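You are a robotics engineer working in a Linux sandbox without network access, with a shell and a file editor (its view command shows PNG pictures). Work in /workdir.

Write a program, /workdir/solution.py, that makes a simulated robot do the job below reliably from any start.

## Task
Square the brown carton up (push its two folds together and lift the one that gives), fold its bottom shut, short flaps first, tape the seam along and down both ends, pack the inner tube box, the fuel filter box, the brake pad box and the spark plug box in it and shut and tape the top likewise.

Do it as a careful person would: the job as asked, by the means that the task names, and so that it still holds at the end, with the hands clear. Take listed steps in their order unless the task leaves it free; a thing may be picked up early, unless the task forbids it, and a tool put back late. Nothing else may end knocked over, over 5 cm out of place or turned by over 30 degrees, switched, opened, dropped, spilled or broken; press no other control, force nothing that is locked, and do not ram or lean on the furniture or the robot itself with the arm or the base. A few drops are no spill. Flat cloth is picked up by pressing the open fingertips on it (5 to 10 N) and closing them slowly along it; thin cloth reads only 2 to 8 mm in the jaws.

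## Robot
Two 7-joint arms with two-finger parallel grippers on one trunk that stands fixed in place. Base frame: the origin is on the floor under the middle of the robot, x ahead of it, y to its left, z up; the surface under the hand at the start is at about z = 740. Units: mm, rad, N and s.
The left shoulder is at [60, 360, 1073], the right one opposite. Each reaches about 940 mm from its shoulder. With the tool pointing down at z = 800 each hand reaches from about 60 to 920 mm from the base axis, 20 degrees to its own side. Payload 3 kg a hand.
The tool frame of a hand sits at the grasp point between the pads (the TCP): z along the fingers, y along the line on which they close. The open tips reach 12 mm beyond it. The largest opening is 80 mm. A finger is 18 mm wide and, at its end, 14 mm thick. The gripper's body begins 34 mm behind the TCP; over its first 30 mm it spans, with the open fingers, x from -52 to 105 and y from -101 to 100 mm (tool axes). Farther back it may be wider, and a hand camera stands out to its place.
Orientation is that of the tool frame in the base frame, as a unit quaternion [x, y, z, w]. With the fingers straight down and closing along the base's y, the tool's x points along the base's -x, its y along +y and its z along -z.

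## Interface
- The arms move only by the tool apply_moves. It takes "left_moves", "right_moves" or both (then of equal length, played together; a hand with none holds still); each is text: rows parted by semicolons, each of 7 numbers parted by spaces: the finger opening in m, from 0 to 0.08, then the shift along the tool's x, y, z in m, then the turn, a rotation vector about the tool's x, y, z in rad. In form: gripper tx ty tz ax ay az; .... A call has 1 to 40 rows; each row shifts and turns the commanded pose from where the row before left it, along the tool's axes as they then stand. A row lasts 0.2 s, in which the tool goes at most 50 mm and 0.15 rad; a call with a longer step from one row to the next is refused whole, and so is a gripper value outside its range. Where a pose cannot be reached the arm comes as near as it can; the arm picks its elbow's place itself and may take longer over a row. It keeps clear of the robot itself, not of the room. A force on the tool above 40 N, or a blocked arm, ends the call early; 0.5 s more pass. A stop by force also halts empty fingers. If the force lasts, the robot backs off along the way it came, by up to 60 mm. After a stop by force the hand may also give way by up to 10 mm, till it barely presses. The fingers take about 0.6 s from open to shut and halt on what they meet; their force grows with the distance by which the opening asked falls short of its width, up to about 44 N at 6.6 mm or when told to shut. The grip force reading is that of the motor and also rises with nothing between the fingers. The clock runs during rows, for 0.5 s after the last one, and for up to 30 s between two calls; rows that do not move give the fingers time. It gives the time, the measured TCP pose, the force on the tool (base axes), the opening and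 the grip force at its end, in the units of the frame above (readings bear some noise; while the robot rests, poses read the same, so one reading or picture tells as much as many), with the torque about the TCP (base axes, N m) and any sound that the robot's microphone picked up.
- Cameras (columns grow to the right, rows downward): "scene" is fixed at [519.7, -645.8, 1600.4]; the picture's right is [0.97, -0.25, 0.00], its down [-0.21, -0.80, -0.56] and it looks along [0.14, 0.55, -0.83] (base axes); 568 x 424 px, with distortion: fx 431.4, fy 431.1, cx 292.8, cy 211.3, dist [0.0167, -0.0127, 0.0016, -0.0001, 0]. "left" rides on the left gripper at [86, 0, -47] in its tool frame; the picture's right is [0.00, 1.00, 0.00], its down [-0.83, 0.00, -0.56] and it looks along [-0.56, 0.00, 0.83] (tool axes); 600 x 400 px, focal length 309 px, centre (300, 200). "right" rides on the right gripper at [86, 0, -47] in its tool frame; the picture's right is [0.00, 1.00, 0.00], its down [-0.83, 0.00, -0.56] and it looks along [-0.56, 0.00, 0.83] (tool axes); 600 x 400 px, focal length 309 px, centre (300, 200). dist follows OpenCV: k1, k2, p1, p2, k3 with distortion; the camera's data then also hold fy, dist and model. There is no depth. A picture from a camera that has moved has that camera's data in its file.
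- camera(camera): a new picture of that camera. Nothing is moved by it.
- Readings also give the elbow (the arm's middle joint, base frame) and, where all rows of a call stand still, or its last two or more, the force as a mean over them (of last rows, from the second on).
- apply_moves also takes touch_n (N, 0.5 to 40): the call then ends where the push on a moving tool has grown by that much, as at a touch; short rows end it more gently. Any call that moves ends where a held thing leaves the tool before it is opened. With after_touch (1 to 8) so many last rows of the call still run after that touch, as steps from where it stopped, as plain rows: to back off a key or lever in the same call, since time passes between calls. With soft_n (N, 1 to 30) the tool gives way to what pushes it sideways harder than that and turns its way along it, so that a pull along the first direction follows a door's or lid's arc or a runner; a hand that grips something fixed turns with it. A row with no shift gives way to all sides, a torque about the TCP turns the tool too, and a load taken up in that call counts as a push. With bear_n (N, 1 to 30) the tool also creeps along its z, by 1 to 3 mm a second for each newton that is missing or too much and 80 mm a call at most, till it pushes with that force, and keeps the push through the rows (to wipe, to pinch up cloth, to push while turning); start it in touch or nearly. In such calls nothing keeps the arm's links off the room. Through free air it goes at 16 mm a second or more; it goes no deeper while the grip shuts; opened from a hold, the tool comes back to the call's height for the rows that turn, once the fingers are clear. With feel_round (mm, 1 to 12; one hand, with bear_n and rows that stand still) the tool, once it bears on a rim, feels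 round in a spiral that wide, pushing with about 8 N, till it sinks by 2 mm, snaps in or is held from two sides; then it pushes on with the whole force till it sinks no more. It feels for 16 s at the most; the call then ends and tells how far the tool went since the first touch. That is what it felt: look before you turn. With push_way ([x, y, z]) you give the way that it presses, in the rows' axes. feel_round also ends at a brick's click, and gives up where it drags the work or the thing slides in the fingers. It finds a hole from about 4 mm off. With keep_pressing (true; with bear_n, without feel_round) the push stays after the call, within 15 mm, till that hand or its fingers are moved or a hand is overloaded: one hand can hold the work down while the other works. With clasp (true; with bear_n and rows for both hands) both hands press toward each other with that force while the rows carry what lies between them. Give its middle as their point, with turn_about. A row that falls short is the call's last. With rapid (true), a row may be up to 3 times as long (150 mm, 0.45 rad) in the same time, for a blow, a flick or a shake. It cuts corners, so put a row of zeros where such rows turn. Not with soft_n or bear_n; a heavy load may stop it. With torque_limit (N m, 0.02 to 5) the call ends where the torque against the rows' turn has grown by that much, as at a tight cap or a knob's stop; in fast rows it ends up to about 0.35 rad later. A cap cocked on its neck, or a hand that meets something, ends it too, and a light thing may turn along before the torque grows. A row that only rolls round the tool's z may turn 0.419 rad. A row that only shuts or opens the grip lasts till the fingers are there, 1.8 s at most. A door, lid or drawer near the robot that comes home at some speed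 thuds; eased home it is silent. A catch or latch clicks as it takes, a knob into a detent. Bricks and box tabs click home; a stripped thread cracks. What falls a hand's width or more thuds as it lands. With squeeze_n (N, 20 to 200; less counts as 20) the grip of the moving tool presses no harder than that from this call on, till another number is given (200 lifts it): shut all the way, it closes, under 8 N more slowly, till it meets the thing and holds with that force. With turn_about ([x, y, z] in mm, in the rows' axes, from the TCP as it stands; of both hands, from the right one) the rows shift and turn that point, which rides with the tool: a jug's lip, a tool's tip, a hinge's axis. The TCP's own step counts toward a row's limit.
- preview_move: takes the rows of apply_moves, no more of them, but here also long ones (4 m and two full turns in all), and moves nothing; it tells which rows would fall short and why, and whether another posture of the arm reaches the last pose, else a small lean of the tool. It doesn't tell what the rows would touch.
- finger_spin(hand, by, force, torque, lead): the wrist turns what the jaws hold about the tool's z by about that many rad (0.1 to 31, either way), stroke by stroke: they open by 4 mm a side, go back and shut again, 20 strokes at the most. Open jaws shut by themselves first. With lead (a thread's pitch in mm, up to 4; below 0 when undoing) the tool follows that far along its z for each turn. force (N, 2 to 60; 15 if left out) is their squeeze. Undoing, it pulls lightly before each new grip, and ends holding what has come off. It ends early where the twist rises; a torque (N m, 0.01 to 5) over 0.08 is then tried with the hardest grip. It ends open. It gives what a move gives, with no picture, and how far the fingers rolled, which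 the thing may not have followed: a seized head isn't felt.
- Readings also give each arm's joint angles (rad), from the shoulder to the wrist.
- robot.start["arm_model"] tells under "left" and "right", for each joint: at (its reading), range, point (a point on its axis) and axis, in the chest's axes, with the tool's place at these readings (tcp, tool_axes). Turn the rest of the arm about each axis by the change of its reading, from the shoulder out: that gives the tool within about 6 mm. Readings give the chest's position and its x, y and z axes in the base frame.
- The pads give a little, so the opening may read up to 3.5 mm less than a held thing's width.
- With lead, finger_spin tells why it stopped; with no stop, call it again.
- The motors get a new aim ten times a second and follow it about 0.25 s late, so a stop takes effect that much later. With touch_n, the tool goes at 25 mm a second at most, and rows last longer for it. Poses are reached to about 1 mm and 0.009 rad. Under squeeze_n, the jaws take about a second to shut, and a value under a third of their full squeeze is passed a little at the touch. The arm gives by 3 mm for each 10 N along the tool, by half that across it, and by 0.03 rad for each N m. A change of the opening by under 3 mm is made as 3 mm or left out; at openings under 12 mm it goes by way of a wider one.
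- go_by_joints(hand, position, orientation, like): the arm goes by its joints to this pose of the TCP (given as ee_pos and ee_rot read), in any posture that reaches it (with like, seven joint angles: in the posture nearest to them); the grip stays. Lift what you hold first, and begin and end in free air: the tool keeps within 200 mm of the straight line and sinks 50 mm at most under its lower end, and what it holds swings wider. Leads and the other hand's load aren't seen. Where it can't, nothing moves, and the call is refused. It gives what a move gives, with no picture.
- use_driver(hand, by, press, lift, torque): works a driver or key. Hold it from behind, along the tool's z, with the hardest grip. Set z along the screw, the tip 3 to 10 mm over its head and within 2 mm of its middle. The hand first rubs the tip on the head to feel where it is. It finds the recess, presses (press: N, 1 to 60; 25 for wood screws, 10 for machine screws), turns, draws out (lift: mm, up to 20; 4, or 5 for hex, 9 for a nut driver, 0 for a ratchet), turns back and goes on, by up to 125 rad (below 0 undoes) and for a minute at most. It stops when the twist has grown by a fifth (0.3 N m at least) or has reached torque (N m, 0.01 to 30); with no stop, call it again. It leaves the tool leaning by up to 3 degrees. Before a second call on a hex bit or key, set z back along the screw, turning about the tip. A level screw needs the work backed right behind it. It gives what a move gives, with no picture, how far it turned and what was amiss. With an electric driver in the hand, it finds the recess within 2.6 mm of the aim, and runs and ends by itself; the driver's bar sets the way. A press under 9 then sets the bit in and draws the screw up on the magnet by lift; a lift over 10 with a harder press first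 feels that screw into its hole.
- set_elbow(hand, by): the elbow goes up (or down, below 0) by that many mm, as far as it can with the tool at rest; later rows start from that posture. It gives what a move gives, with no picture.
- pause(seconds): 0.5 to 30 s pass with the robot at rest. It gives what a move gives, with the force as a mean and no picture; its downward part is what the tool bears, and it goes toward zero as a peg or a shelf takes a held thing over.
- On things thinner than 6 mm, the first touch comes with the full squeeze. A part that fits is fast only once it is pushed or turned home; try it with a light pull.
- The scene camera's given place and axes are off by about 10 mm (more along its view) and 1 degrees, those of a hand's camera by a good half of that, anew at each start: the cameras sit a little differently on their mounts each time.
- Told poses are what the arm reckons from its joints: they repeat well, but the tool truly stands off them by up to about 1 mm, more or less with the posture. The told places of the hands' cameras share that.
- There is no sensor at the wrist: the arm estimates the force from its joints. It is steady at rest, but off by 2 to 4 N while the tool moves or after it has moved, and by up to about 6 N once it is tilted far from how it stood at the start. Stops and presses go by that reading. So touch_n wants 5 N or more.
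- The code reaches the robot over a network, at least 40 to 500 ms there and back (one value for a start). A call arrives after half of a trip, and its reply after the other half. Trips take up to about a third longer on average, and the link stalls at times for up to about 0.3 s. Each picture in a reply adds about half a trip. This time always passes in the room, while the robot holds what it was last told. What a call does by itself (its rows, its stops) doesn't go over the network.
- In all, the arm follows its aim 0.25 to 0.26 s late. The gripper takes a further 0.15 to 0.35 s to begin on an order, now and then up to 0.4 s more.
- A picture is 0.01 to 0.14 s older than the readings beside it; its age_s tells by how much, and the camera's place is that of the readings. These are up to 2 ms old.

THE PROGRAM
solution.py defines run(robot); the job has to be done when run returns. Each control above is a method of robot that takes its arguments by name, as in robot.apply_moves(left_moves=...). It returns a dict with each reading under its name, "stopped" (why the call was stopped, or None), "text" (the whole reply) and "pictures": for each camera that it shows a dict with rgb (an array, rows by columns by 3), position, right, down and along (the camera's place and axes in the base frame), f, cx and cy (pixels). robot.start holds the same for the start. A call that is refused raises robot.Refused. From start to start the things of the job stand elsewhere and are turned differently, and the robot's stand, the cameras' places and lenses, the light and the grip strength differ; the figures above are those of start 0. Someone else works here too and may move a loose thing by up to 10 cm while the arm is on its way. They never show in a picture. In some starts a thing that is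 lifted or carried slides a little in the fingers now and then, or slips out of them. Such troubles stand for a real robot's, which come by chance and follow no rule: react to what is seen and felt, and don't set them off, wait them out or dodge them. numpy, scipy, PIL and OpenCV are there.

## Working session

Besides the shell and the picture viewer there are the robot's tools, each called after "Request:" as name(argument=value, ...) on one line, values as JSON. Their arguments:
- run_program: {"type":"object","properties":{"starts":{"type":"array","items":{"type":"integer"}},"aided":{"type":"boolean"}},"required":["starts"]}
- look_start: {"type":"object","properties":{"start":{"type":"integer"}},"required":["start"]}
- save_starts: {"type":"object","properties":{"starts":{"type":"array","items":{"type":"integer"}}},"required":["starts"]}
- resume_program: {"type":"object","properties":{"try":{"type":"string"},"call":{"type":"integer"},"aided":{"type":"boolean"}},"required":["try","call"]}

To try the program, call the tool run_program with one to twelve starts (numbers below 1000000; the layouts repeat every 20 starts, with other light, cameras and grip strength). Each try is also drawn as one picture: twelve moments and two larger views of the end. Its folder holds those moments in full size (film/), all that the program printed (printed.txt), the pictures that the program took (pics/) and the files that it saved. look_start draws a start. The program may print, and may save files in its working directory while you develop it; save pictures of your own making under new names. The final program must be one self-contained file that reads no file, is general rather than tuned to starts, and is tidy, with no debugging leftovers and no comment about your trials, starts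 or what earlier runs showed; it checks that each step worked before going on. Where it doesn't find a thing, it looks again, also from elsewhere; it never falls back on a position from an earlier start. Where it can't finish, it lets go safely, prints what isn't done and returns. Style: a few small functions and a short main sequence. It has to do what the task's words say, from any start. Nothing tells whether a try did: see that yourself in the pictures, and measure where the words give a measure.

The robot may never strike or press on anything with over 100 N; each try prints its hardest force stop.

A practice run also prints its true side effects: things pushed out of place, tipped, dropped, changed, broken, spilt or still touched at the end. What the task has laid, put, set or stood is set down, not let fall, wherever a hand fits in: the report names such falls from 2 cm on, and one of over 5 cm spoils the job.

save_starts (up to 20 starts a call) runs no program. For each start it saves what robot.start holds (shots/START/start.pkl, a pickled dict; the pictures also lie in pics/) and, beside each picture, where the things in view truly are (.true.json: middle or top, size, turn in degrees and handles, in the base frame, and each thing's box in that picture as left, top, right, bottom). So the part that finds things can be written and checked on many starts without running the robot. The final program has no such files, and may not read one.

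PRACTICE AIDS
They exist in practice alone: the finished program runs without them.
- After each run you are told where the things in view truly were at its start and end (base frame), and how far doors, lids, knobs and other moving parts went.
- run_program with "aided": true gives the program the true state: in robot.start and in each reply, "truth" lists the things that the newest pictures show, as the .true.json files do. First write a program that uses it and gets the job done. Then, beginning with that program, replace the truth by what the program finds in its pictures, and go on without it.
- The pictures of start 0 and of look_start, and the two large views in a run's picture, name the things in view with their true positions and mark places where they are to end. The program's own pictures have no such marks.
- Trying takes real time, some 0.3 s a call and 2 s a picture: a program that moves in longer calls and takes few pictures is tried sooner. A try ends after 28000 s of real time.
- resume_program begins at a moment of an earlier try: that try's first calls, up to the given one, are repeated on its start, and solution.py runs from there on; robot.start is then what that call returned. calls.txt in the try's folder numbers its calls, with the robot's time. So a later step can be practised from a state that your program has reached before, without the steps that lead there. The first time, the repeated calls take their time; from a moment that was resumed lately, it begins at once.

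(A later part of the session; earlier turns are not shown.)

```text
truly, at the end (base frame, mm): brown carton middle [569.0, -190.0, 742.0], turned -59.0 degrees; brown carton inside top [526.0, -215.0, 818.0], turned -59.0 degrees; fuel filter box middle [615.0, 119.0, 760.0], turned -64.0 degrees; brake pad box middle [497.0, 138.0, 751.0], turned 109.0 degrees; spark plug box middle [685.0, 23.0, 753.0], turned -12.0 degrees; brown carton back bottom flap middle [566.0, -366.0, 751.0], turned to 0.0 degrees (shut 90.0, open 0.0); brown carton right bottom flap middle [585.0, -390.0, 744.0], turned to -0.0 degrees (shut 90.0, open 0.0); brown carton left top flap middle [630.0, -117.0, 748.0], turned to 0.0 degrees (shut 90.0, open 0.0); brown carton left wall middle [553.0, -164.0, 748.0], turned to 2.0 degrees (shut 90.0, open 0.0); blue tape gun middle [669.0, -520.0, 769.0], turned 22.0 degrees; brown carton front top flap middle [649.0, -141.0, 742.0], turned to 0.0 degrees (shut 90.0, open 0.0); brown carton back wall middle [646.0, -318.0, 751.0], turned to 178.0 degrees (shut 90.0, open 0.0); brown carton left bottom flap middle [476.0, -210.0, 748.0], turned to 0.0 degrees (shut 90.0, open 0.0); brown carton front bottom flap middle [488.0, -238.0, 742.0], turned to 0.0 degrees (shut 90.0, open 0.0); brown carton back top flap middle [727.0, -269.0, 751.0], turned to 0.0 degrees (shut 90.0, open 0.0)
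truly, parts that move: brown carton back bottom flap turns from 90 (shut) to 0 (open) degrees: 0 at the start, 0 to 0 on the way, 0 at the end; brown carton back wall turns from 90 (shut) to 0 (open) degrees: 178 at the start, 178 to 178 on the way, 178 at the end; brown carton front bottom flap turns from 90 (shut) to 0 (open) degrees: 0 at the start, 0 to 0 on the way, 0 at the end; brown carton left bottom flap turns from 90 (shut) to 0 (open) degrees: 0 at the start, 0 to 0 on the way, 0 at the end; brown carton left wall turns from 90 (shut) to 0 (open) degrees: 2 at the start, 2 to 2 on the way, 2 at the end; brown carton left top flap turns from 90 (shut) to 0 (open) degrees: 0 at the start, 0 to 0 on the way, 0 at the end; brown carton back top flap turns from 90 (shut) to 0 (open) degrees: 0 at the start, 0 to 0 on the way, 0 at the end; brown carton front top flap turns from 90 (shut) to 0 (open) degrees: 0 at the start, 0 to 0 on the way, 0 at the end
0.7 0.9 0.7

start 29: the program ran to its end; ended at 7 s after 9 calls; force stops 0; side effects: none; picture: runs/055_start29/film.png
truly, at the start (base frame, mm): brown carton middle [643.0, -219.0, 742.0], turned -112.0 degrees; inner tube box middle [664.0, -17.0, 762.0], turned 33.0 degrees; brown carton inside top [597.0, -200.0, 818.0], turned -112.0 degrees; fuel filter box middle [734.0, 89.0, 760.0], turned 160.0 degrees; brake pad box middle [603.0, 100.0, 751.0], turned -180.0 degrees; spark plug box middle [540.0, -21.0, 753.0], turned -165.0 degrees; brown carton back wall middle [586.0, -357.0, 751.0], turned to 178.0 degrees (shut 90.0, open 0.0); brown carton back bottom flap middle [499.0, -322.0, 751.0], turned to 0.0 degrees (shut 90.0, open 0.0); brown carton right bottom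 flap middle [492.0, -351.0, 744.0], turned to -0.0 degrees (shut 90.0, open 0.0); brown carton back top flap middle [673.0, -393.0, 751.0], turned to 0.0 degrees (shut 90.0, open 0.0); brown carton front bottom flap middle [556.0, -183.0, 742.0], turned to 0.0 degrees (shut 90.0, open 0.0); brown carton left wall middle [654.0, -191.0, 748.0], turned to 2.0 degrees (shut 90.0, open 0.0); brown carton left bottom flap middle [571.0, -157.0, 748.0], turned to 0.0 degrees (shut 90.0, open 0.0); brown carton front top flap middle [730.0, -254.0, 742.0], turned to 0.0 degrees (shut 90.0, open 0.0); brown carton left top flap middle [738.0, -225.0, 748.0], turned to 0.0 degrees (shut 90.0, open 0.0); blue tape gun middle [708.0, -596.0, 769.0], turned -13.0 degrees
truly, at the end (base frame, mm): brown carton middle [643.0, -219.0, 742.0], turned -112.0 degrees; inner tube box middle [664.0, -17.0, 762.0], turned 33.0 degrees; brown carton inside top [597.0, -200.0, 818.0], turned -112.0 degrees; fuel filter box middle [734.0, 89.0, 760.0], turned 160.0 degrees; brake pad box middle [603.0, 100.0, 751.0], turned -180.0 degrees; spark plug box middle [540.0, -21.0, 753.0], turned -165.0 degrees; brown carton right wall middle [575.0, -385.0, 744.0], turned to 2.0 degrees (shut 90.0, open 0.0); brown carton back wall middle [586.0, -357.0, 751.0], turned to 178.0 degrees (shut 90.0, open 0.0); brown carton left bottom flap middle [571.0, -157.0, 748.0], turned to 0.0 degrees (shut 90.0, open 0.0); brown carton right top flap middle [658.0, -419.0, 744.0], turned to -0.0 degrees (shut 90.0, open 0.0); brown carton right bottom flap middle [492.0, -351.0, 744.0], turned to -0.0 degrees (shut 90.0, open 0.0); brown carton back top flap middle [673.0, -393.0, 751.0], turned to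 0.0 degrees (shut 90.0, open 0.0); brown carton back bottom flap middle [499.0, -322.0, 751.0], turned to 0.0 degrees (shut 90.0, open 0.0); brown carton front bottom flap middle [556.0, -183.0, 742.0], turned to 0.0 degrees (shut 90.0, open 0.0); brown carton left wall middle [654.0, -191.0, 748.0], turned to 2.0 degrees (shut 90.0, open 0.0); blue tape gun middle [708.0, -596.0, 769.0], turned -13.0 degrees
truly, parts that move: brown carton back wall turns from 90 (shut) to 0 (open) degrees: 178 at the start, 178 to 178 on the way, 178 at the end; brown carton back bottom flap turns from 90 (shut) to 0 (open) degrees: 0 at the start, 0 to 0 on the way, 0 at the end; brown carton right bottom flap turns from 90 (shut) to 0 (open) degrees: -0 at the start, -0 to -0 on the way, -0 at the end; brown carton back top flap turns from 90 (shut) to 0 (open) degrees: 0 at the start, 0 to 0 on the way, 0 at the end; brown carton front bottom flap turns from 90 (shut) to 0 (open) degrees: 0 at the start, 0 to 0 on the way, 0 at the end; brown carton left wall turns from 90 (shut) to 0 (open) degrees: 2 at the start, 2 to 2 on the way, 2 at the end; brown carton left bottom flap turns from 90 (shut) to 0 (open) degrees: 0 at the start, 0 to 0 on the way, 0 at the end; brown carton front top flap turns from 90 (shut) to 0 (open) degrees: 0 at the start, 0 to 0 on the way, 0 at the end
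0.7 0.9 0.7

start 30: the program ran to its end; ended at 10 s after 9 calls; force stops 0; side effects: none; picture: runs/055_start30/film.png
truly, at the start (base frame, mm): brown carton middle [620.0, -205.0, 742.0], turned -90.0 degrees; inner tube box middle [700.0, -20.0, 762.0], turned -1.0 degrees; brown carton inside top [570.0, -205.0, 818.0], turned -90.0 degrees; fuel filter box middle [735.0, 79.0, 760.0], turned 42.0 degrees; brake pad box middle [497.0, 11.0, 751.0], turned -62.0 degrees; spark plug box middle [633.0, 127.0, 753.0], turned -4.0 degrees; brown carton back bottom flap middle [526.0, -355.0, 751.0], turned to 0.0 degrees (shut 90.0, open 0.0); brown carton front bottom flap middle [526.0, -205.0, 742.0], turned to 0.0 degrees (shut 90.0, open 0.0); brown carton left bottom flap middle [530.0, -175.0, 748.0], turned to 0.0 degrees (shut 90.0, open 0.0); brown carton right bottom flap middle [530.0, -385.0, 744.0], turned to -0.0 degrees (shut 90.0, open 0.0); brown carton back wall middle [620.0, -355.0, 751.0], turned to 178.0 degrees (shut 90.0, open 0.0); brown carton left wall middle [620.0, -175.0, 748.0], turned to 2.0 degrees (shut 90.0, open 0.0); brown carton right wall middle [620.0, -385.0, 744.0], turned to 2.0 degrees (shut 90.0, open 0.0); brown carton back top flap middle [714.0, -355.0, 751.0], turned to 0.0 degrees (shut 90.0, open 0.0); brown carton front top flap middle [714.0, -205.0, 742.0], turned to 0.0 degrees (shut 90.0, open 0.0); brown carton left top flap middle [710.0, -175.0, 748.0], turned to 0.0 degrees (shut 90.0, open 0.0)
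truly, at the end (base frame, mm): brown carton middle [620.0, -205.0, 742.0], turned -90.0 degrees; inner tube box middle [700.0, -20.0, 762.0], turned -1.0 degrees; brown carton inside top [570.0, -205.0, 818.0], turned -90.0 degrees; fuel filter box middle [735.0, 79.0, 760.0], turned 42.0 degrees; brake pad box middle [497.0, 11.0, 751.0], turned -62.0 degrees; brown carton right bottom flap middle [530.0, -385.0, 744.0], turned to -0.0 degrees (shut 90.0, open 0.0); brown carton back bottom flap middle [526.0, -355.0, 751.0], turned to 0.0 degrees (shut 90.0, open 0.0); brown carton right wall middle [620.0, -385.0, 744.0], turned to 2.0 degrees (shut 90.0, open 0.0); brown carton back wall middle [620.0, -355.0, 751.0], turned to 178.0 degrees (shut 90.0, open 0.0); brown carton left bottom flap middle [530.0, -175.0, 748.0], turned to 0.0 degrees (shut 90.0, open 0.0); brown carton left wall middle [620.0, -175.0, 748.0], turned to 2.0 degrees (shut 90.0, open 0.0); blue tape gun middle [644.0, -586.0, 769.0], turned 10.0 degrees; brown carton front bottom flap middle [526.0, -205.0, 742.0], turned to 0.0 degrees (shut 90.0, open 0.0); brown carton right top flap middle [710.0, -385.0, 744.0], turned to -0.0 degrees (shut 90.0, open 0.0); brown carton back top flap middle [714.0, -355.0, 751.0], turned to 0.0 degrees (shut 90.0, open 0.0); brown carton left top flap middle [710.0, -175.0, 748.0], turned to 0.0 degrees (shut 90.0, open 0.0)
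truly, parts that move: brown carton back bottom flap turns from 90 (shut) to 0 (open) degrees: 0 at the start, 0 to 0 on the way, 0 at the end; brown carton front bottom flap turns from 90 (shut) to 0 (open) degrees: 0 at the start, 0 to 0 on the way, 0 at the end; brown carton left bottom flap turns from 90 (shut) to 0 (open) degrees: 0 at the start, 0 to 0 on the way, 0 at the end; brown carton right bottom flap turns from 90 (shut) to 0 (open) degrees: -0 at the start, -0 to -0 on the way, -0 at the end; brown carton back wall turns from 90 (shut) to 0 (open) degrees: 178 at the start, 178 to 178 on the way, 178 at the end; brown carton left wall turns from 90 (shut) to 0 (open) degrees: 2 at the start, 2 to 2 on the way, 2 at the end; brown carton right wall turns from 90 (shut) to 0 (open) degrees: 2 at the start, 2 to 2 on the way, 2 at the end; brown carton back top flap turns from 90 (shut) to 0 (open) degrees: 0 at the start, 0 to 0 on the way, 0 at the end
0.7 0.9 0.7

start 31: the program ran to its end; ended at 9 s after 9 calls; force stops 0; side effects: none; picture: runs/055_start31/film.png
truly, at the start (base frame, mm): brown carton middle [638.0, -264.0, 742.0], turned -91.0 degrees; inner tube box middle [611.0, -56.0, 762.0], turned -63.0 degrees; brown carton inside top [588.0, -263.0, 818.0], turned -91.0 degrees; fuel filter box middle [752.0, -12.0, 760.0], turned -83.0 degrees; brake pad box middle [481.0, 16.0, 751.0], turned 33.0 degrees; spark plug box middle [504.0, -85.0, 753.0], turned -136.0 degrees; brown carton back bottom flap middle [542.0, -413.0, 751.0], turned to 0.0 degrees (shut 90.0, open 0.0); brown carton right bottom flap middle [546.0, -443.0, 744.0], turned to -0.0 degrees (shut 90.0, open 0.0); brown carton back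 wall middle [636.0, -414.0, 751.0], turned to 178.0 degrees (shut 90.0, open 0.0); brown carton right wall middle [636.0, -444.0, 744.0], turned to 2.0 degrees (shut 90.0, open 0.0); blue tape gun middle [658.0, -611.0, 769.0], turned 22.0 degrees; brown carton front bottom flap middle [544.0, -263.0, 742.0], turned to 0.0 degrees (shut 90.0, open 0.0); brown carton left bottom flap middle [548.0, -233.0, 748.0], turned to 0.0 degrees (shut 90.0, open 0.0); brown carton back top flap middle [730.0, -415.0, 751.0], turned to 0.0 degrees (shut 90.0, open 0.0); brown carton left wall middle [638.0, -234.0, 748.0], turned to 2.0 degrees (shut 90.0, open 0.0); brown carton front top flap middle [731.0, -265.0, 742.0], turned to 0.0 degrees (shut 90.0, open 0.0)
truly, at the end (base frame, mm): brown carton middle [638.0, -264.0, 742.0], turned -91.0 degrees; inner tube box middle [611.0, -56.0, 762.0], turned -63.0 degrees; brown carton inside top [588.0, -263.0, 818.0], turned -91.0 degrees; fuel filter box middle [752.0, -12.0, 760.0], turned -83.0 degrees; brake pad box middle [481.0, 16.0, 751.0], turned 33.0 degrees; spark plug box middle [504.0, -85.0, 753.0], turned -136.0 degrees; brown carton back bottom flap middle [542.0, -413.0, 751.0], turned to 0.0 degrees (shut 90.0, open 0.0); brown carton right bottom flap middle [546.0, -443.0, 744.0], turned to -0.0 degrees (shut 90.0, open 0.0); brown carton back wall middle [636.0, -414.0, 751.0], turned to 178.0 degrees (shut 90.0, open 0.0); brown carton right wall middle [636.0, -444.0, 744.0], turned to 2.0 degrees (shut 90.0, open 0.0); brown carton back top flap middle [730.0, -415.0, 751.0], turned to 0.0 degrees (shut 90.0, open 0.0); brown carton left bottom flap middle [548.0, -233.0, 748.0], turned to 0.0 degrees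 (shut 90.0, open 0.0); blue tape gun middle [658.0, -611.0, 769.0], turned 22.0 degrees; brown carton front bottom flap middle [544.0, -263.0, 742.0], turned to 0.0 degrees (shut 90.0, open 0.0); brown carton left wall middle [638.0, -234.0, 748.0], turned to 2.0 degrees (shut 90.0, open 0.0); brown carton left top flap middle [728.0, -235.0, 748.0], turned to 0.0 degrees (shut 90.0, open 0.0)
truly, parts that move: brown carton back bottom flap turns from 90 (shut) to 0 (open) degrees: 0 at the start, 0 to 0 on the way, 0 at the end; brown carton right bottom flap turns from 90 (shut) to 0 (open) degrees: -0 at the start, -0 to -0 on the way, -0 at the end; brown carton back wall turns from 90 (shut) to 0 (open) degrees: 178 at the start, 178 to 178 on the way, 178 at the end; brown carton right wall turns from 90 (shut) to 0 (open) degrees: 2 at the start, 2 to 2 on the way, 2 at the end; brown carton front bottom flap turns from 90 (shut) to 0 (open) degrees: 0 at the start, 0 to 0 on the way, 0 at the end; brown carton left bottom flap turns from 90 (shut) to 0 (open) degrees: 0 at the start, 0 to 0 on the way, 0 at the end; brown carton back top flap turns from 90 (shut) to 0 (open) degrees: 0 at the start, 0 to 0 on the way, 0 at the end; brown carton left wall turns from 90 (shut) to 0 (open) degrees: 2 at the start, 2 to 2 on the way, 2 at the end
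0.7 0.9 0.7
```

```bash
cd /workdir && ls && wc -l src/*.py dev/*.py
```

```text
__pycache__
build.sh
dev
last.sh
mont.py
old
pics
runs
shots
solution.py
src
start0
v
  256 src/a_core.py
  101 src/c_poses.py
   26 dev/dbg.py
   21 dev/e1.py
   26 dev/e10.py
   52 dev/e11.py
   25 dev/e12.py
   37 dev/e13.py
   39 dev/e14.py
   13 dev/e15.py
   20 dev/e2.py
   12 dev/e3.py
   38 dev/e4.py
   24 dev/e5.py
   13 dev/e6.py
   36 dev/e7.py
   27 dev/e8.py
    6 dev/e9.py
   31 dev/k1.py
   22 dev/k2.py
   12 dev/k3.py
   15 dev/k4.py
   18 dev/k5.py
   16 dev/k6.py
   25 dev/k7.py
   53 dev/kin.py
   98 dev/lib.py
   24 dev/m1.py
   10 dev/m2.py
   10 dev/m3.py
   14 dev/off.py
    8 dev/v1.py
   28 dev/v2.py
    7 dev/v3.py
   27 dev/vis.py
 1190 total
```

```bash
cd /workdir && cat src/a_core.py src/c_poses.py
```

```text
"""Squares a flat carton up, tapes its bottom, packs four boxes and tapes its top.

Lengths are in mm, angles in degrees (joints in rad), poses are 4 x 4 matrices in the base frame.
"""
import cv2
import numpy as np
from scipy.optimize import least_squares
from scipy.spatial.transform import Rotation

HANDS = ('left', 'right')
SIDE = {'left': 1, 'right': -1}
X, Y, Z = np.eye(3)


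class Trouble(Exception):
    """A step has not worked."""


# ---------------------------------------------------------------- geometry

def unit(v):
    return np.asarray(v, float) / np.linalg.norm(v)


def sin(deg):
    return np.sin(np.radians(deg))


def cos(deg):
    return np.cos(np.radians(deg))


def rot(vec):
    return cv2.Rodrigues(np.array(vec, float))[0]


def rotvec(R):
    return cv2.Rodrigues(np.ascontiguousarray(R))[0].ravel()


def pose(p=(0, 0, 0), R=np.eye(3)):
    T = np.eye(4)
    T[:3, :3], T[:3, 3] = R, p
    return T


def shift(x=0, y=0, z=0):
    return pose((x, y, z))


def turn(axis, deg):
    return pose(R=rot(np.radians(deg) * np.asarray(axis)))


def inv(T):
    return pose(-T[:3, :3].T @ T[:3, 3], T[:3, :3].T)


def apply(T, points):
    return np.asarray(points, float) @ T[:3, :3].T + T[:3, 3]


def tool(point, along, camera_side, at=(0, 0, 0)):
    """The tool pose that has its point `at` on `point`, with the fingers `along` a direction."""
    z = unit(along)
    x = unit(camera_side - z * (z @ camera_side))
    R = np.column_stack([x, np.cross(z, x), z])
    return pose(np.asarray(point, float) - R @ at, R)


def between(A, B, s):
    R = A[:3, :3] @ rot(s * rotvec(A[:3, :3].T @ B[:3, :3]))
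    return pose(A[:3, 3] + s * (B[:3, 3] - A[:3, 3]), R)


def gap(A, B):
    """The distance (mm) and the angle (rad) between two poses."""
    return np.linalg.norm(A[:3, 3] - B[:3, 3]), np.linalg.norm(rotvec(A[:3, :3].T @ B[:3, :3]))


# ---------------------------------------------------------------- the arms

class Arm:
    """A model of one arm that follows a path as the real one does (damped least squares)."""

    def __init__(self, start, hand):
        model, chest = start['arm_model'][hand], np.array(start['chest position'])
        self.side, self.at = SIDE[hand], np.array(model['at'])
        self.low, self.high = np.array(model['range']).T
        self.points = np.array(model['point']) + chest
        self.axes = np.array([unit(a) for a in model['axis']])
        self.cross = np.array([np.cross(np.eye(3), a) for a in self.axes])
        self.tcp = pose(np.array(model['tcp']) + chest, rot(rotvec(np.array(model['tool_axes']).T)))

    def forward(self, q):
        """The tool's pose and each joint's point and axis."""
        d = (q - self.at)[:, None, None]
        T = np.tile(np.eye(4), (7, 1, 1))
        T[:, :3, :3] += np.sin(d) * self.cross + (1 - np.cos(d)) * self.cross @ self.cross
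        T[:, :3, 3] = self.points - np.einsum('nij,nj->ni', T[:, :3, :3], self.points)
        for i in range(1, 7):
            T[i] = T[i - 1] @ T[i]
        points = np.einsum('nij,nj->ni', T[:, :3, :3], self.points) + T[:, :3, 3]
        return T[6] @ self.tcp, points, np.einsum('nij,nj->ni', T[:, :3, :3], self.axes)

    def solve(self, goal, q, rounds=40, weight=1.0):
        """Joint angles near q for a pose, or None. With weight 0 only the position counts."""
        for _ in range(rounds):
            T, points, axes = self.forward(q)
            miss = np.r_[(goal[:3, 3] - T[:3, 3]) / 300, weight * rotvec(goal[:3, :3] @ T[:3, :3].T)]
            if np.abs(miss).max() < 1e-3:
                return q
            arm = (T[:3, 3] - points) / 300
            J = np.vstack([(axes[:, [1, 2, 0]] * arm[:, [2, 0, 1]] - axes[:, [2, 0, 1]] * arm[:, [1, 2, 0]]).T, weight * axes.T])
            step = J.T @ np.linalg.solve(J @ J.T + 1e-3 * np.eye(6), miss)
            free = (q + step > self.low) & (q + step < self.high)
            if not free.all():
                J = J * free
                step = J.T @ np.linalg.solve(J @ J.T + 1e-3 * np.eye(6), miss)
            q = np.clip(q + step * 0.4 / max(0.4, np.abs(step).max()), self.low, self.high)
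        return None

    def ease(self, q):
        """How far (about in rad) a posture is from joint limits, the table and the trunk."""
        points = self.forward(q)[1]
        elbow, wrist = points[3], points[5]
        return min((q - self.low).min(), (self.high - q).min(), q[3] - 0.35, (elbow[2] - 950) / 250,
                   (self.side * elbow[1] - 60) / 250, (wrist[2] - 850) / 100)

    def follow(self, q, path):
        """The least ease on a path that begins in the posture q (below 0: not all is reached), and the last posture."""
        A, least = self.forward(q)[0], self.ease(q)
        for B in path:
            mm, rad = gap(A, B)
            count = int(max(mm / 60, rad / 0.25)) + 1
            for k in range(1, count + 1):
                q = self.solve(between(A, B, k / count), q, 10)
                if q is None:
                    return -9.0, None
                least = min(least, self.ease(q))
            A = B
        return least, q

    def best_posture(self, path, q, tries=24):
        """The posture in which to begin a path, preferring those near q, and its ease."""
        rng = np.random.default_rng(0)
        seeds = [q] + list(rng.uniform([-1.2, -0.3, -1.2, 1, -2, 0.2, -3.6], [1.2, 1.2, 1.2, 2.8, 2, 2.5, 2], (tries, 7)))
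        found, best = [], (-np.inf, None, -9.0)
        for seed in seeds:
            new = self.solve(path[0], seed)
            if new is not None and all(np.abs(new - old).max() > 0.25 for old in found):
                found.append(new)
                ease = self.follow(new, path[1:])[0]
                score = min(ease, 0.5) - 0.04 * np.abs(new - q).sum()
                if score > best[0]:
                    best = score, new, ease
        return best[1:]


class Rig:
    """The robot, with the poses and openings that its hands were last told."""

    def __init__(self, robot):
        self.robot, self.now = robot, robot.start
        self.arm = {h: Arm(robot.start, h) for h in HANDS}
        self.aim = {h: self.pose(h) for h in HANDS}
        self.jaw = {h: min(80.0, self.width(h)) for h in HANDS}

    def pose(self, hand):
        return pose(self.now[hand + '_ee_pos'], Rotation.from_quat(self.now[hand + '_ee_rot']).as_matrix())

    def joints(self, hand):
        return np.array(self.now[hand + '_joint angles'])

    def force(self, hand):
        return np.array(self.now[hand + '_contact_force'])

    def width(self, hand):
        return self.now[hand + '_gripper_width']

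    def rows(self, hand, path):
        rows = []
        for A, B in zip([self.aim[hand]] + path, path):
            D = inv(A) @ B
            rows.append(' '.join('%.6f' % v for v in (self.jaw[hand] / 1000, *D[:3, 3] / 1000, *rotvec(D[:3, :3]))))
        return '; '.join(rows)

    def move(self, step=35, swing=0.13, rest=0, options=None, **paths):
        """Moves one hand or both in step through their poses. Tells whether the move was stopped."""
        paths = {h: list(p) if np.ndim(p) == 3 else [p] for h, p in paths.items()}
        fine = {h: [self.aim[h]] for h in paths}
        for goals in zip(*paths.values()):
            legs = {h: (fine[h][-1], goal) for h, goal in zip(paths, goals)}
            count = int(max(max(mm / step, rad / swing) for mm, rad in (gap(*leg) for leg in legs.values()))) + 1
            for h, leg in legs.items():
                fine[h] += [between(*leg, k / count) for k in range(1, count + 1)]
        fine = {h: p[1:] + p[-1:] * rest for h, p in fine.items()}
        for first in range(0, len(next(iter(fine.values()))), 40):
            part = {h: p[first:first + 40] for h, p in fine.items()}
            self.now = self.robot.apply_moves(**{h + '_moves': self.rows(h, p) for h, p in part.items()}, **(options or {}))
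            for h, p in part.items():
                mm, rad = gap(self.pose(h), p[-1])
                self.aim[h] = self.pose(h) if self.now['stopped'] or mm > 15 or rad > 0.1 else p[-1]
            if self.now['stopped']:
                return True
        return False

    def grip(self, squeeze=None, **openings):
        self.jaw.update(openings)
        self.move(options=squeeze and {'squeeze_n': squeeze}, **{h: self.aim[h] for h in openings})

    def hop(self, hand, T, q):
        self.now = self.robot.go_by_joints(hand=hand, position=T[:3, 3].tolist(), like=q.tolist(),
                                           orientation=Rotation.from_matrix(T[:3, :3]).as_quat().tolist())
        self.aim[hand] = self.pose(hand)

    def swing_to(self, hand, T, q, depth=0):
        """Goes by the joints to the pose T in the posture q, halving the way where the arm refuses."""
        try:
            return self.hop(hand, T, q)
        except self.robot.Refused as why:
            print('      refused', depth, why)
            if depth == 3:
                raise Trouble('the %s arm finds no way' % hand)
        arm = self.arm[hand]
        half = (self.joints(hand) + q) / 2
        level = arm.solve(between(self.aim[hand], T, 0.5), half, weight=0.0)
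        half = half if level is None else level
        self.swing_to(hand, arm.forward(half)[0], half, depth + 1)
        self.swing_to(hand, T, q, depth + 1)

    def travel(self, hand, path, height):
        """Goes at a safe height to above the path's first pose, in a posture that suits all of the path."""
        arm = self.arm[hand]
        up, over = raised(self.aim[hand], height), raised(path[0], height)
        ease = arm.follow(self.joints(hand), [up, over] + path)[0]
        q, best = (None, -9) if ease > 0.4 else arm.best_posture([over] + path, self.joints(hand))
        print('      travel', hand, 'ease %.2f best %.2f' % (ease, best), None if q is None else np.round(q, 2))
        if max(ease, best) < 0:
            raise Trouble('the %s arm does not reach' % hand)
        if ease > min(best - 0.1, 0.4):
            self.move(48, **{hand: [up, over]})
        else:
            self.move(48, **{hand: up})
            self.swing_to(hand, over, q)


def raised(T, height):
    return shift(z=max(0, height - T[2, 3])) @ T


def viewing(eye, target):
    """The tool pose whose camera stands at `eye` and looks at `target`, with the fingers on the far side."""
    ahead = unit(np.subtract(target, eye))
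    up = unit(Z - ahead * ahead[2])
    return tool(eye, ahead * cos(34) - up * sin(34), -ahead * sin(34) - up * cos(34), at=(86, 0, -47))


# ---------------------------------------------------------------- hand poses on the carton
# The carton's frame lies on the table under its middle: x along its long side, away from the robot, y to the left.

TABLE = 740.0
LONG, SHORT, FLAP, CARD = 210.0, 150.0, 76.0, 3.5
HINGE = {'bottom': 187.0, 'top': 112.5}     # the height of the long flaps' hinges with that side up
SAFE = TABLE + 290

# A quarter turn away from the robot: the middle's height before and after, the spot to hold and the hands' lean.
FLIPS = {'stand': (108.5, 130.5, (0, 35), -58), 'tip': (130.5, 108.5, (-30, 20), -58), 'right': (108.5, 59, (-30, 55), -75)}

# A finger's way round a flap: the flap's angle, the distance from the hinge and the finger's outward lean.
SHORT_ARC = ((-15, 58, 15), (0, 58, 15), (20, 56, 15), (40, 52, 15), (60, 48, 15), (90, 42, 15), (120, 42, 12))
LONG_ARC = ((-15, 58, 20), (0, 58, 20), (20, 56, 20), (40, 52, 25), (60, 48, 30), (75, 46, 30), (88, 46, 30))
SPREAD_ARC = ((-70, 90, 30), (-74, 64, 30), (-56, 58, 30), (-35, 58, 25))


def together(steps):
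    return {h: [s[h] for s in steps] for h in HANDS}


def fold_poses(edge, left, right, leans=(0, 0), press=0.0):
    """Both hands with the sides of their fingers on the two folds. `edge` is the frame of the crease that rests
    on the table; the long wall rises from it to the left by the angle `left`, the short one by `right`."""
    skin = CARD * sin((left + right) / 2) - press
    folds = (0, LONG * cos(left) + skin, 4 + LONG * sin(left)), (0, -SHORT * cos(right) - skin, 4 + SHORT * sin(right))
    return {h: edge @ tool(fold, (0, -SIDE[h] * sin(lean), -cos(lean)), SIDE[h] * Y, at=(-9, 0, 8))
            for h, fold, lean in zip(HANDS, folds, leans)}


def opening_way(edge):
    """The hands' way while the carton opens past square, so that its creases set, and lies down on its short wall."""
    way = [fold_poses(edge, a / 2, a / 2, [np.clip(0.4 * a - 12, 0, 32)] * 2, max(0, 14 - a / 2.5))
           for a in (12, 20, 30, 45, 60, 75, 90, 105, 120, 128, 133)]
    return way + [fold_poses(edge, left, right, (32, lean)) for left, right, lean in ((60, 55, 32), (62, 36, 28), (65, 24, 20), (68, 16, 20))]


def flip_poses(flip, here, there, angle, lift, squeeze):
    """Both hands with their fingertips on the long walls, `angle` degrees into a quarter turn from here to there."""
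    before, after, (x, z), lean = FLIPS[flip]
    middle = between(here, there, angle / 90) @ shift(z=before * cos(angle) + after * sin(angle) + lift) @ turn(Y, angle)
    top = X * sin(lean) + Z * cos(lean)
    return {h: middle @ tool((x, s * (SHORT / 2 + CARD - squeeze), z), -s * Y * cos(14) - top * sin(14), top, at=(9, 0, 12))
            for h, s in SIDE.items()}


def flip_way(flip, here, there):
    return [flip_poses(flip, here, there, angle, 12, 4) for angle in range(0, 91, 10)] + [flip_poses(flip, here, there, 90, 1, 4)]


def flap_pose(hinge, out, camera_side, angle, radius, lean, finger=0.0):
    """A fingertip (at the tool's y = `finger`) on the outside of a flap that is folded by `angle`."""
    along, face = Z * cos(angle) - out * sin(angle), out * cos(angle) + Z * sin(angle)
    T = tool(hinge + radius * along, -Z * cos(lean) - out * sin(lean), camera_side, at=(0, finger, 5))
    return pose(face * (CARD + np.abs(face @ T[:3, :3]) @ (9, 7, 7))) @ T


def short_flap_poses(rim, *arc):
    """The left hand's inner finger on the near short flap and the right one's on the far one. `rim` is the
    carton's frame at the height of the long flaps' hinges."""
    return {h: rim @ flap_pose(-s * X * LONG / 2 - Z * CARD, -s * X, s * (Y * cos(15) - X * sin(15)), *arc, finger=47)
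            for h, s in SIDE.items()}


def long_flap_pose(rim, hand, *arc):
    s = SIDE[hand]
    return rim @ flap_pose(np.array([12 - 23 * s, s * SHORT / 2, 0]), s * Y, s * Y, *arc)


def short_hold(rim, z):
    """The left hand with a finger on each short flap, clear of the right long flap's way."""
    return rim @ tool((0, 45, z), -Z, Y, at=(0, 0, 12))


def end_hold(rim, z):
    """The left hand with a finger on each long flap, at their near end."""
    return rim @ shift(-80, 0, CARD + z) @ turn(Y, -25) @ tool((0, 0, 0), -Z, -X, at=(9, 0, 12))


def side_hold(rim, z):
    """The left hand with a finger on the left long flap, clear of the tape's way."""
    return rim @ shift(z=z) @ flap_pose(np.array([20, SHORT / 2, 0]), Y, -X, 90, 17, 42, finger=-47)


def spread_poses(rim, angle, up=0):
    """Both hands on the insides of the long flaps, which are bent outward by `angle`."""
    lean = 15 if angle < 30 else 5
    return {h: rim @ tool((0, s * (SHORT / 2 + 58 * sin(angle)), 58 * cos(angle) + up), -Z * cos(lean) - s * Y * sin(lean), s * Y, at=(9, 0, 12))
            for h, s in SIDE.items()}


# The tape gun's frame lies in its middle: x from the handle to the roller, z up as it lies on the table.
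ROLLER = np.array([141.5, -48, 0])
GUN_GRIP = shift(-42, -17, -2) @ turn(Y, -17) @ tool((0, 0, 0), -Z, -X)


def roller_pose(rim, x, z, lean, grip=GUN_GRIP):
    """The right hand with the gun's roller at (x, z) across the seam and the handle leaning towards the robot."""
    return rim @ shift(x, 0, z) @ turn(Y, -lean) @ pose(R=np.column_stack([-Z, X, -Y])) @ pose(-ROLLER) @ grip
```

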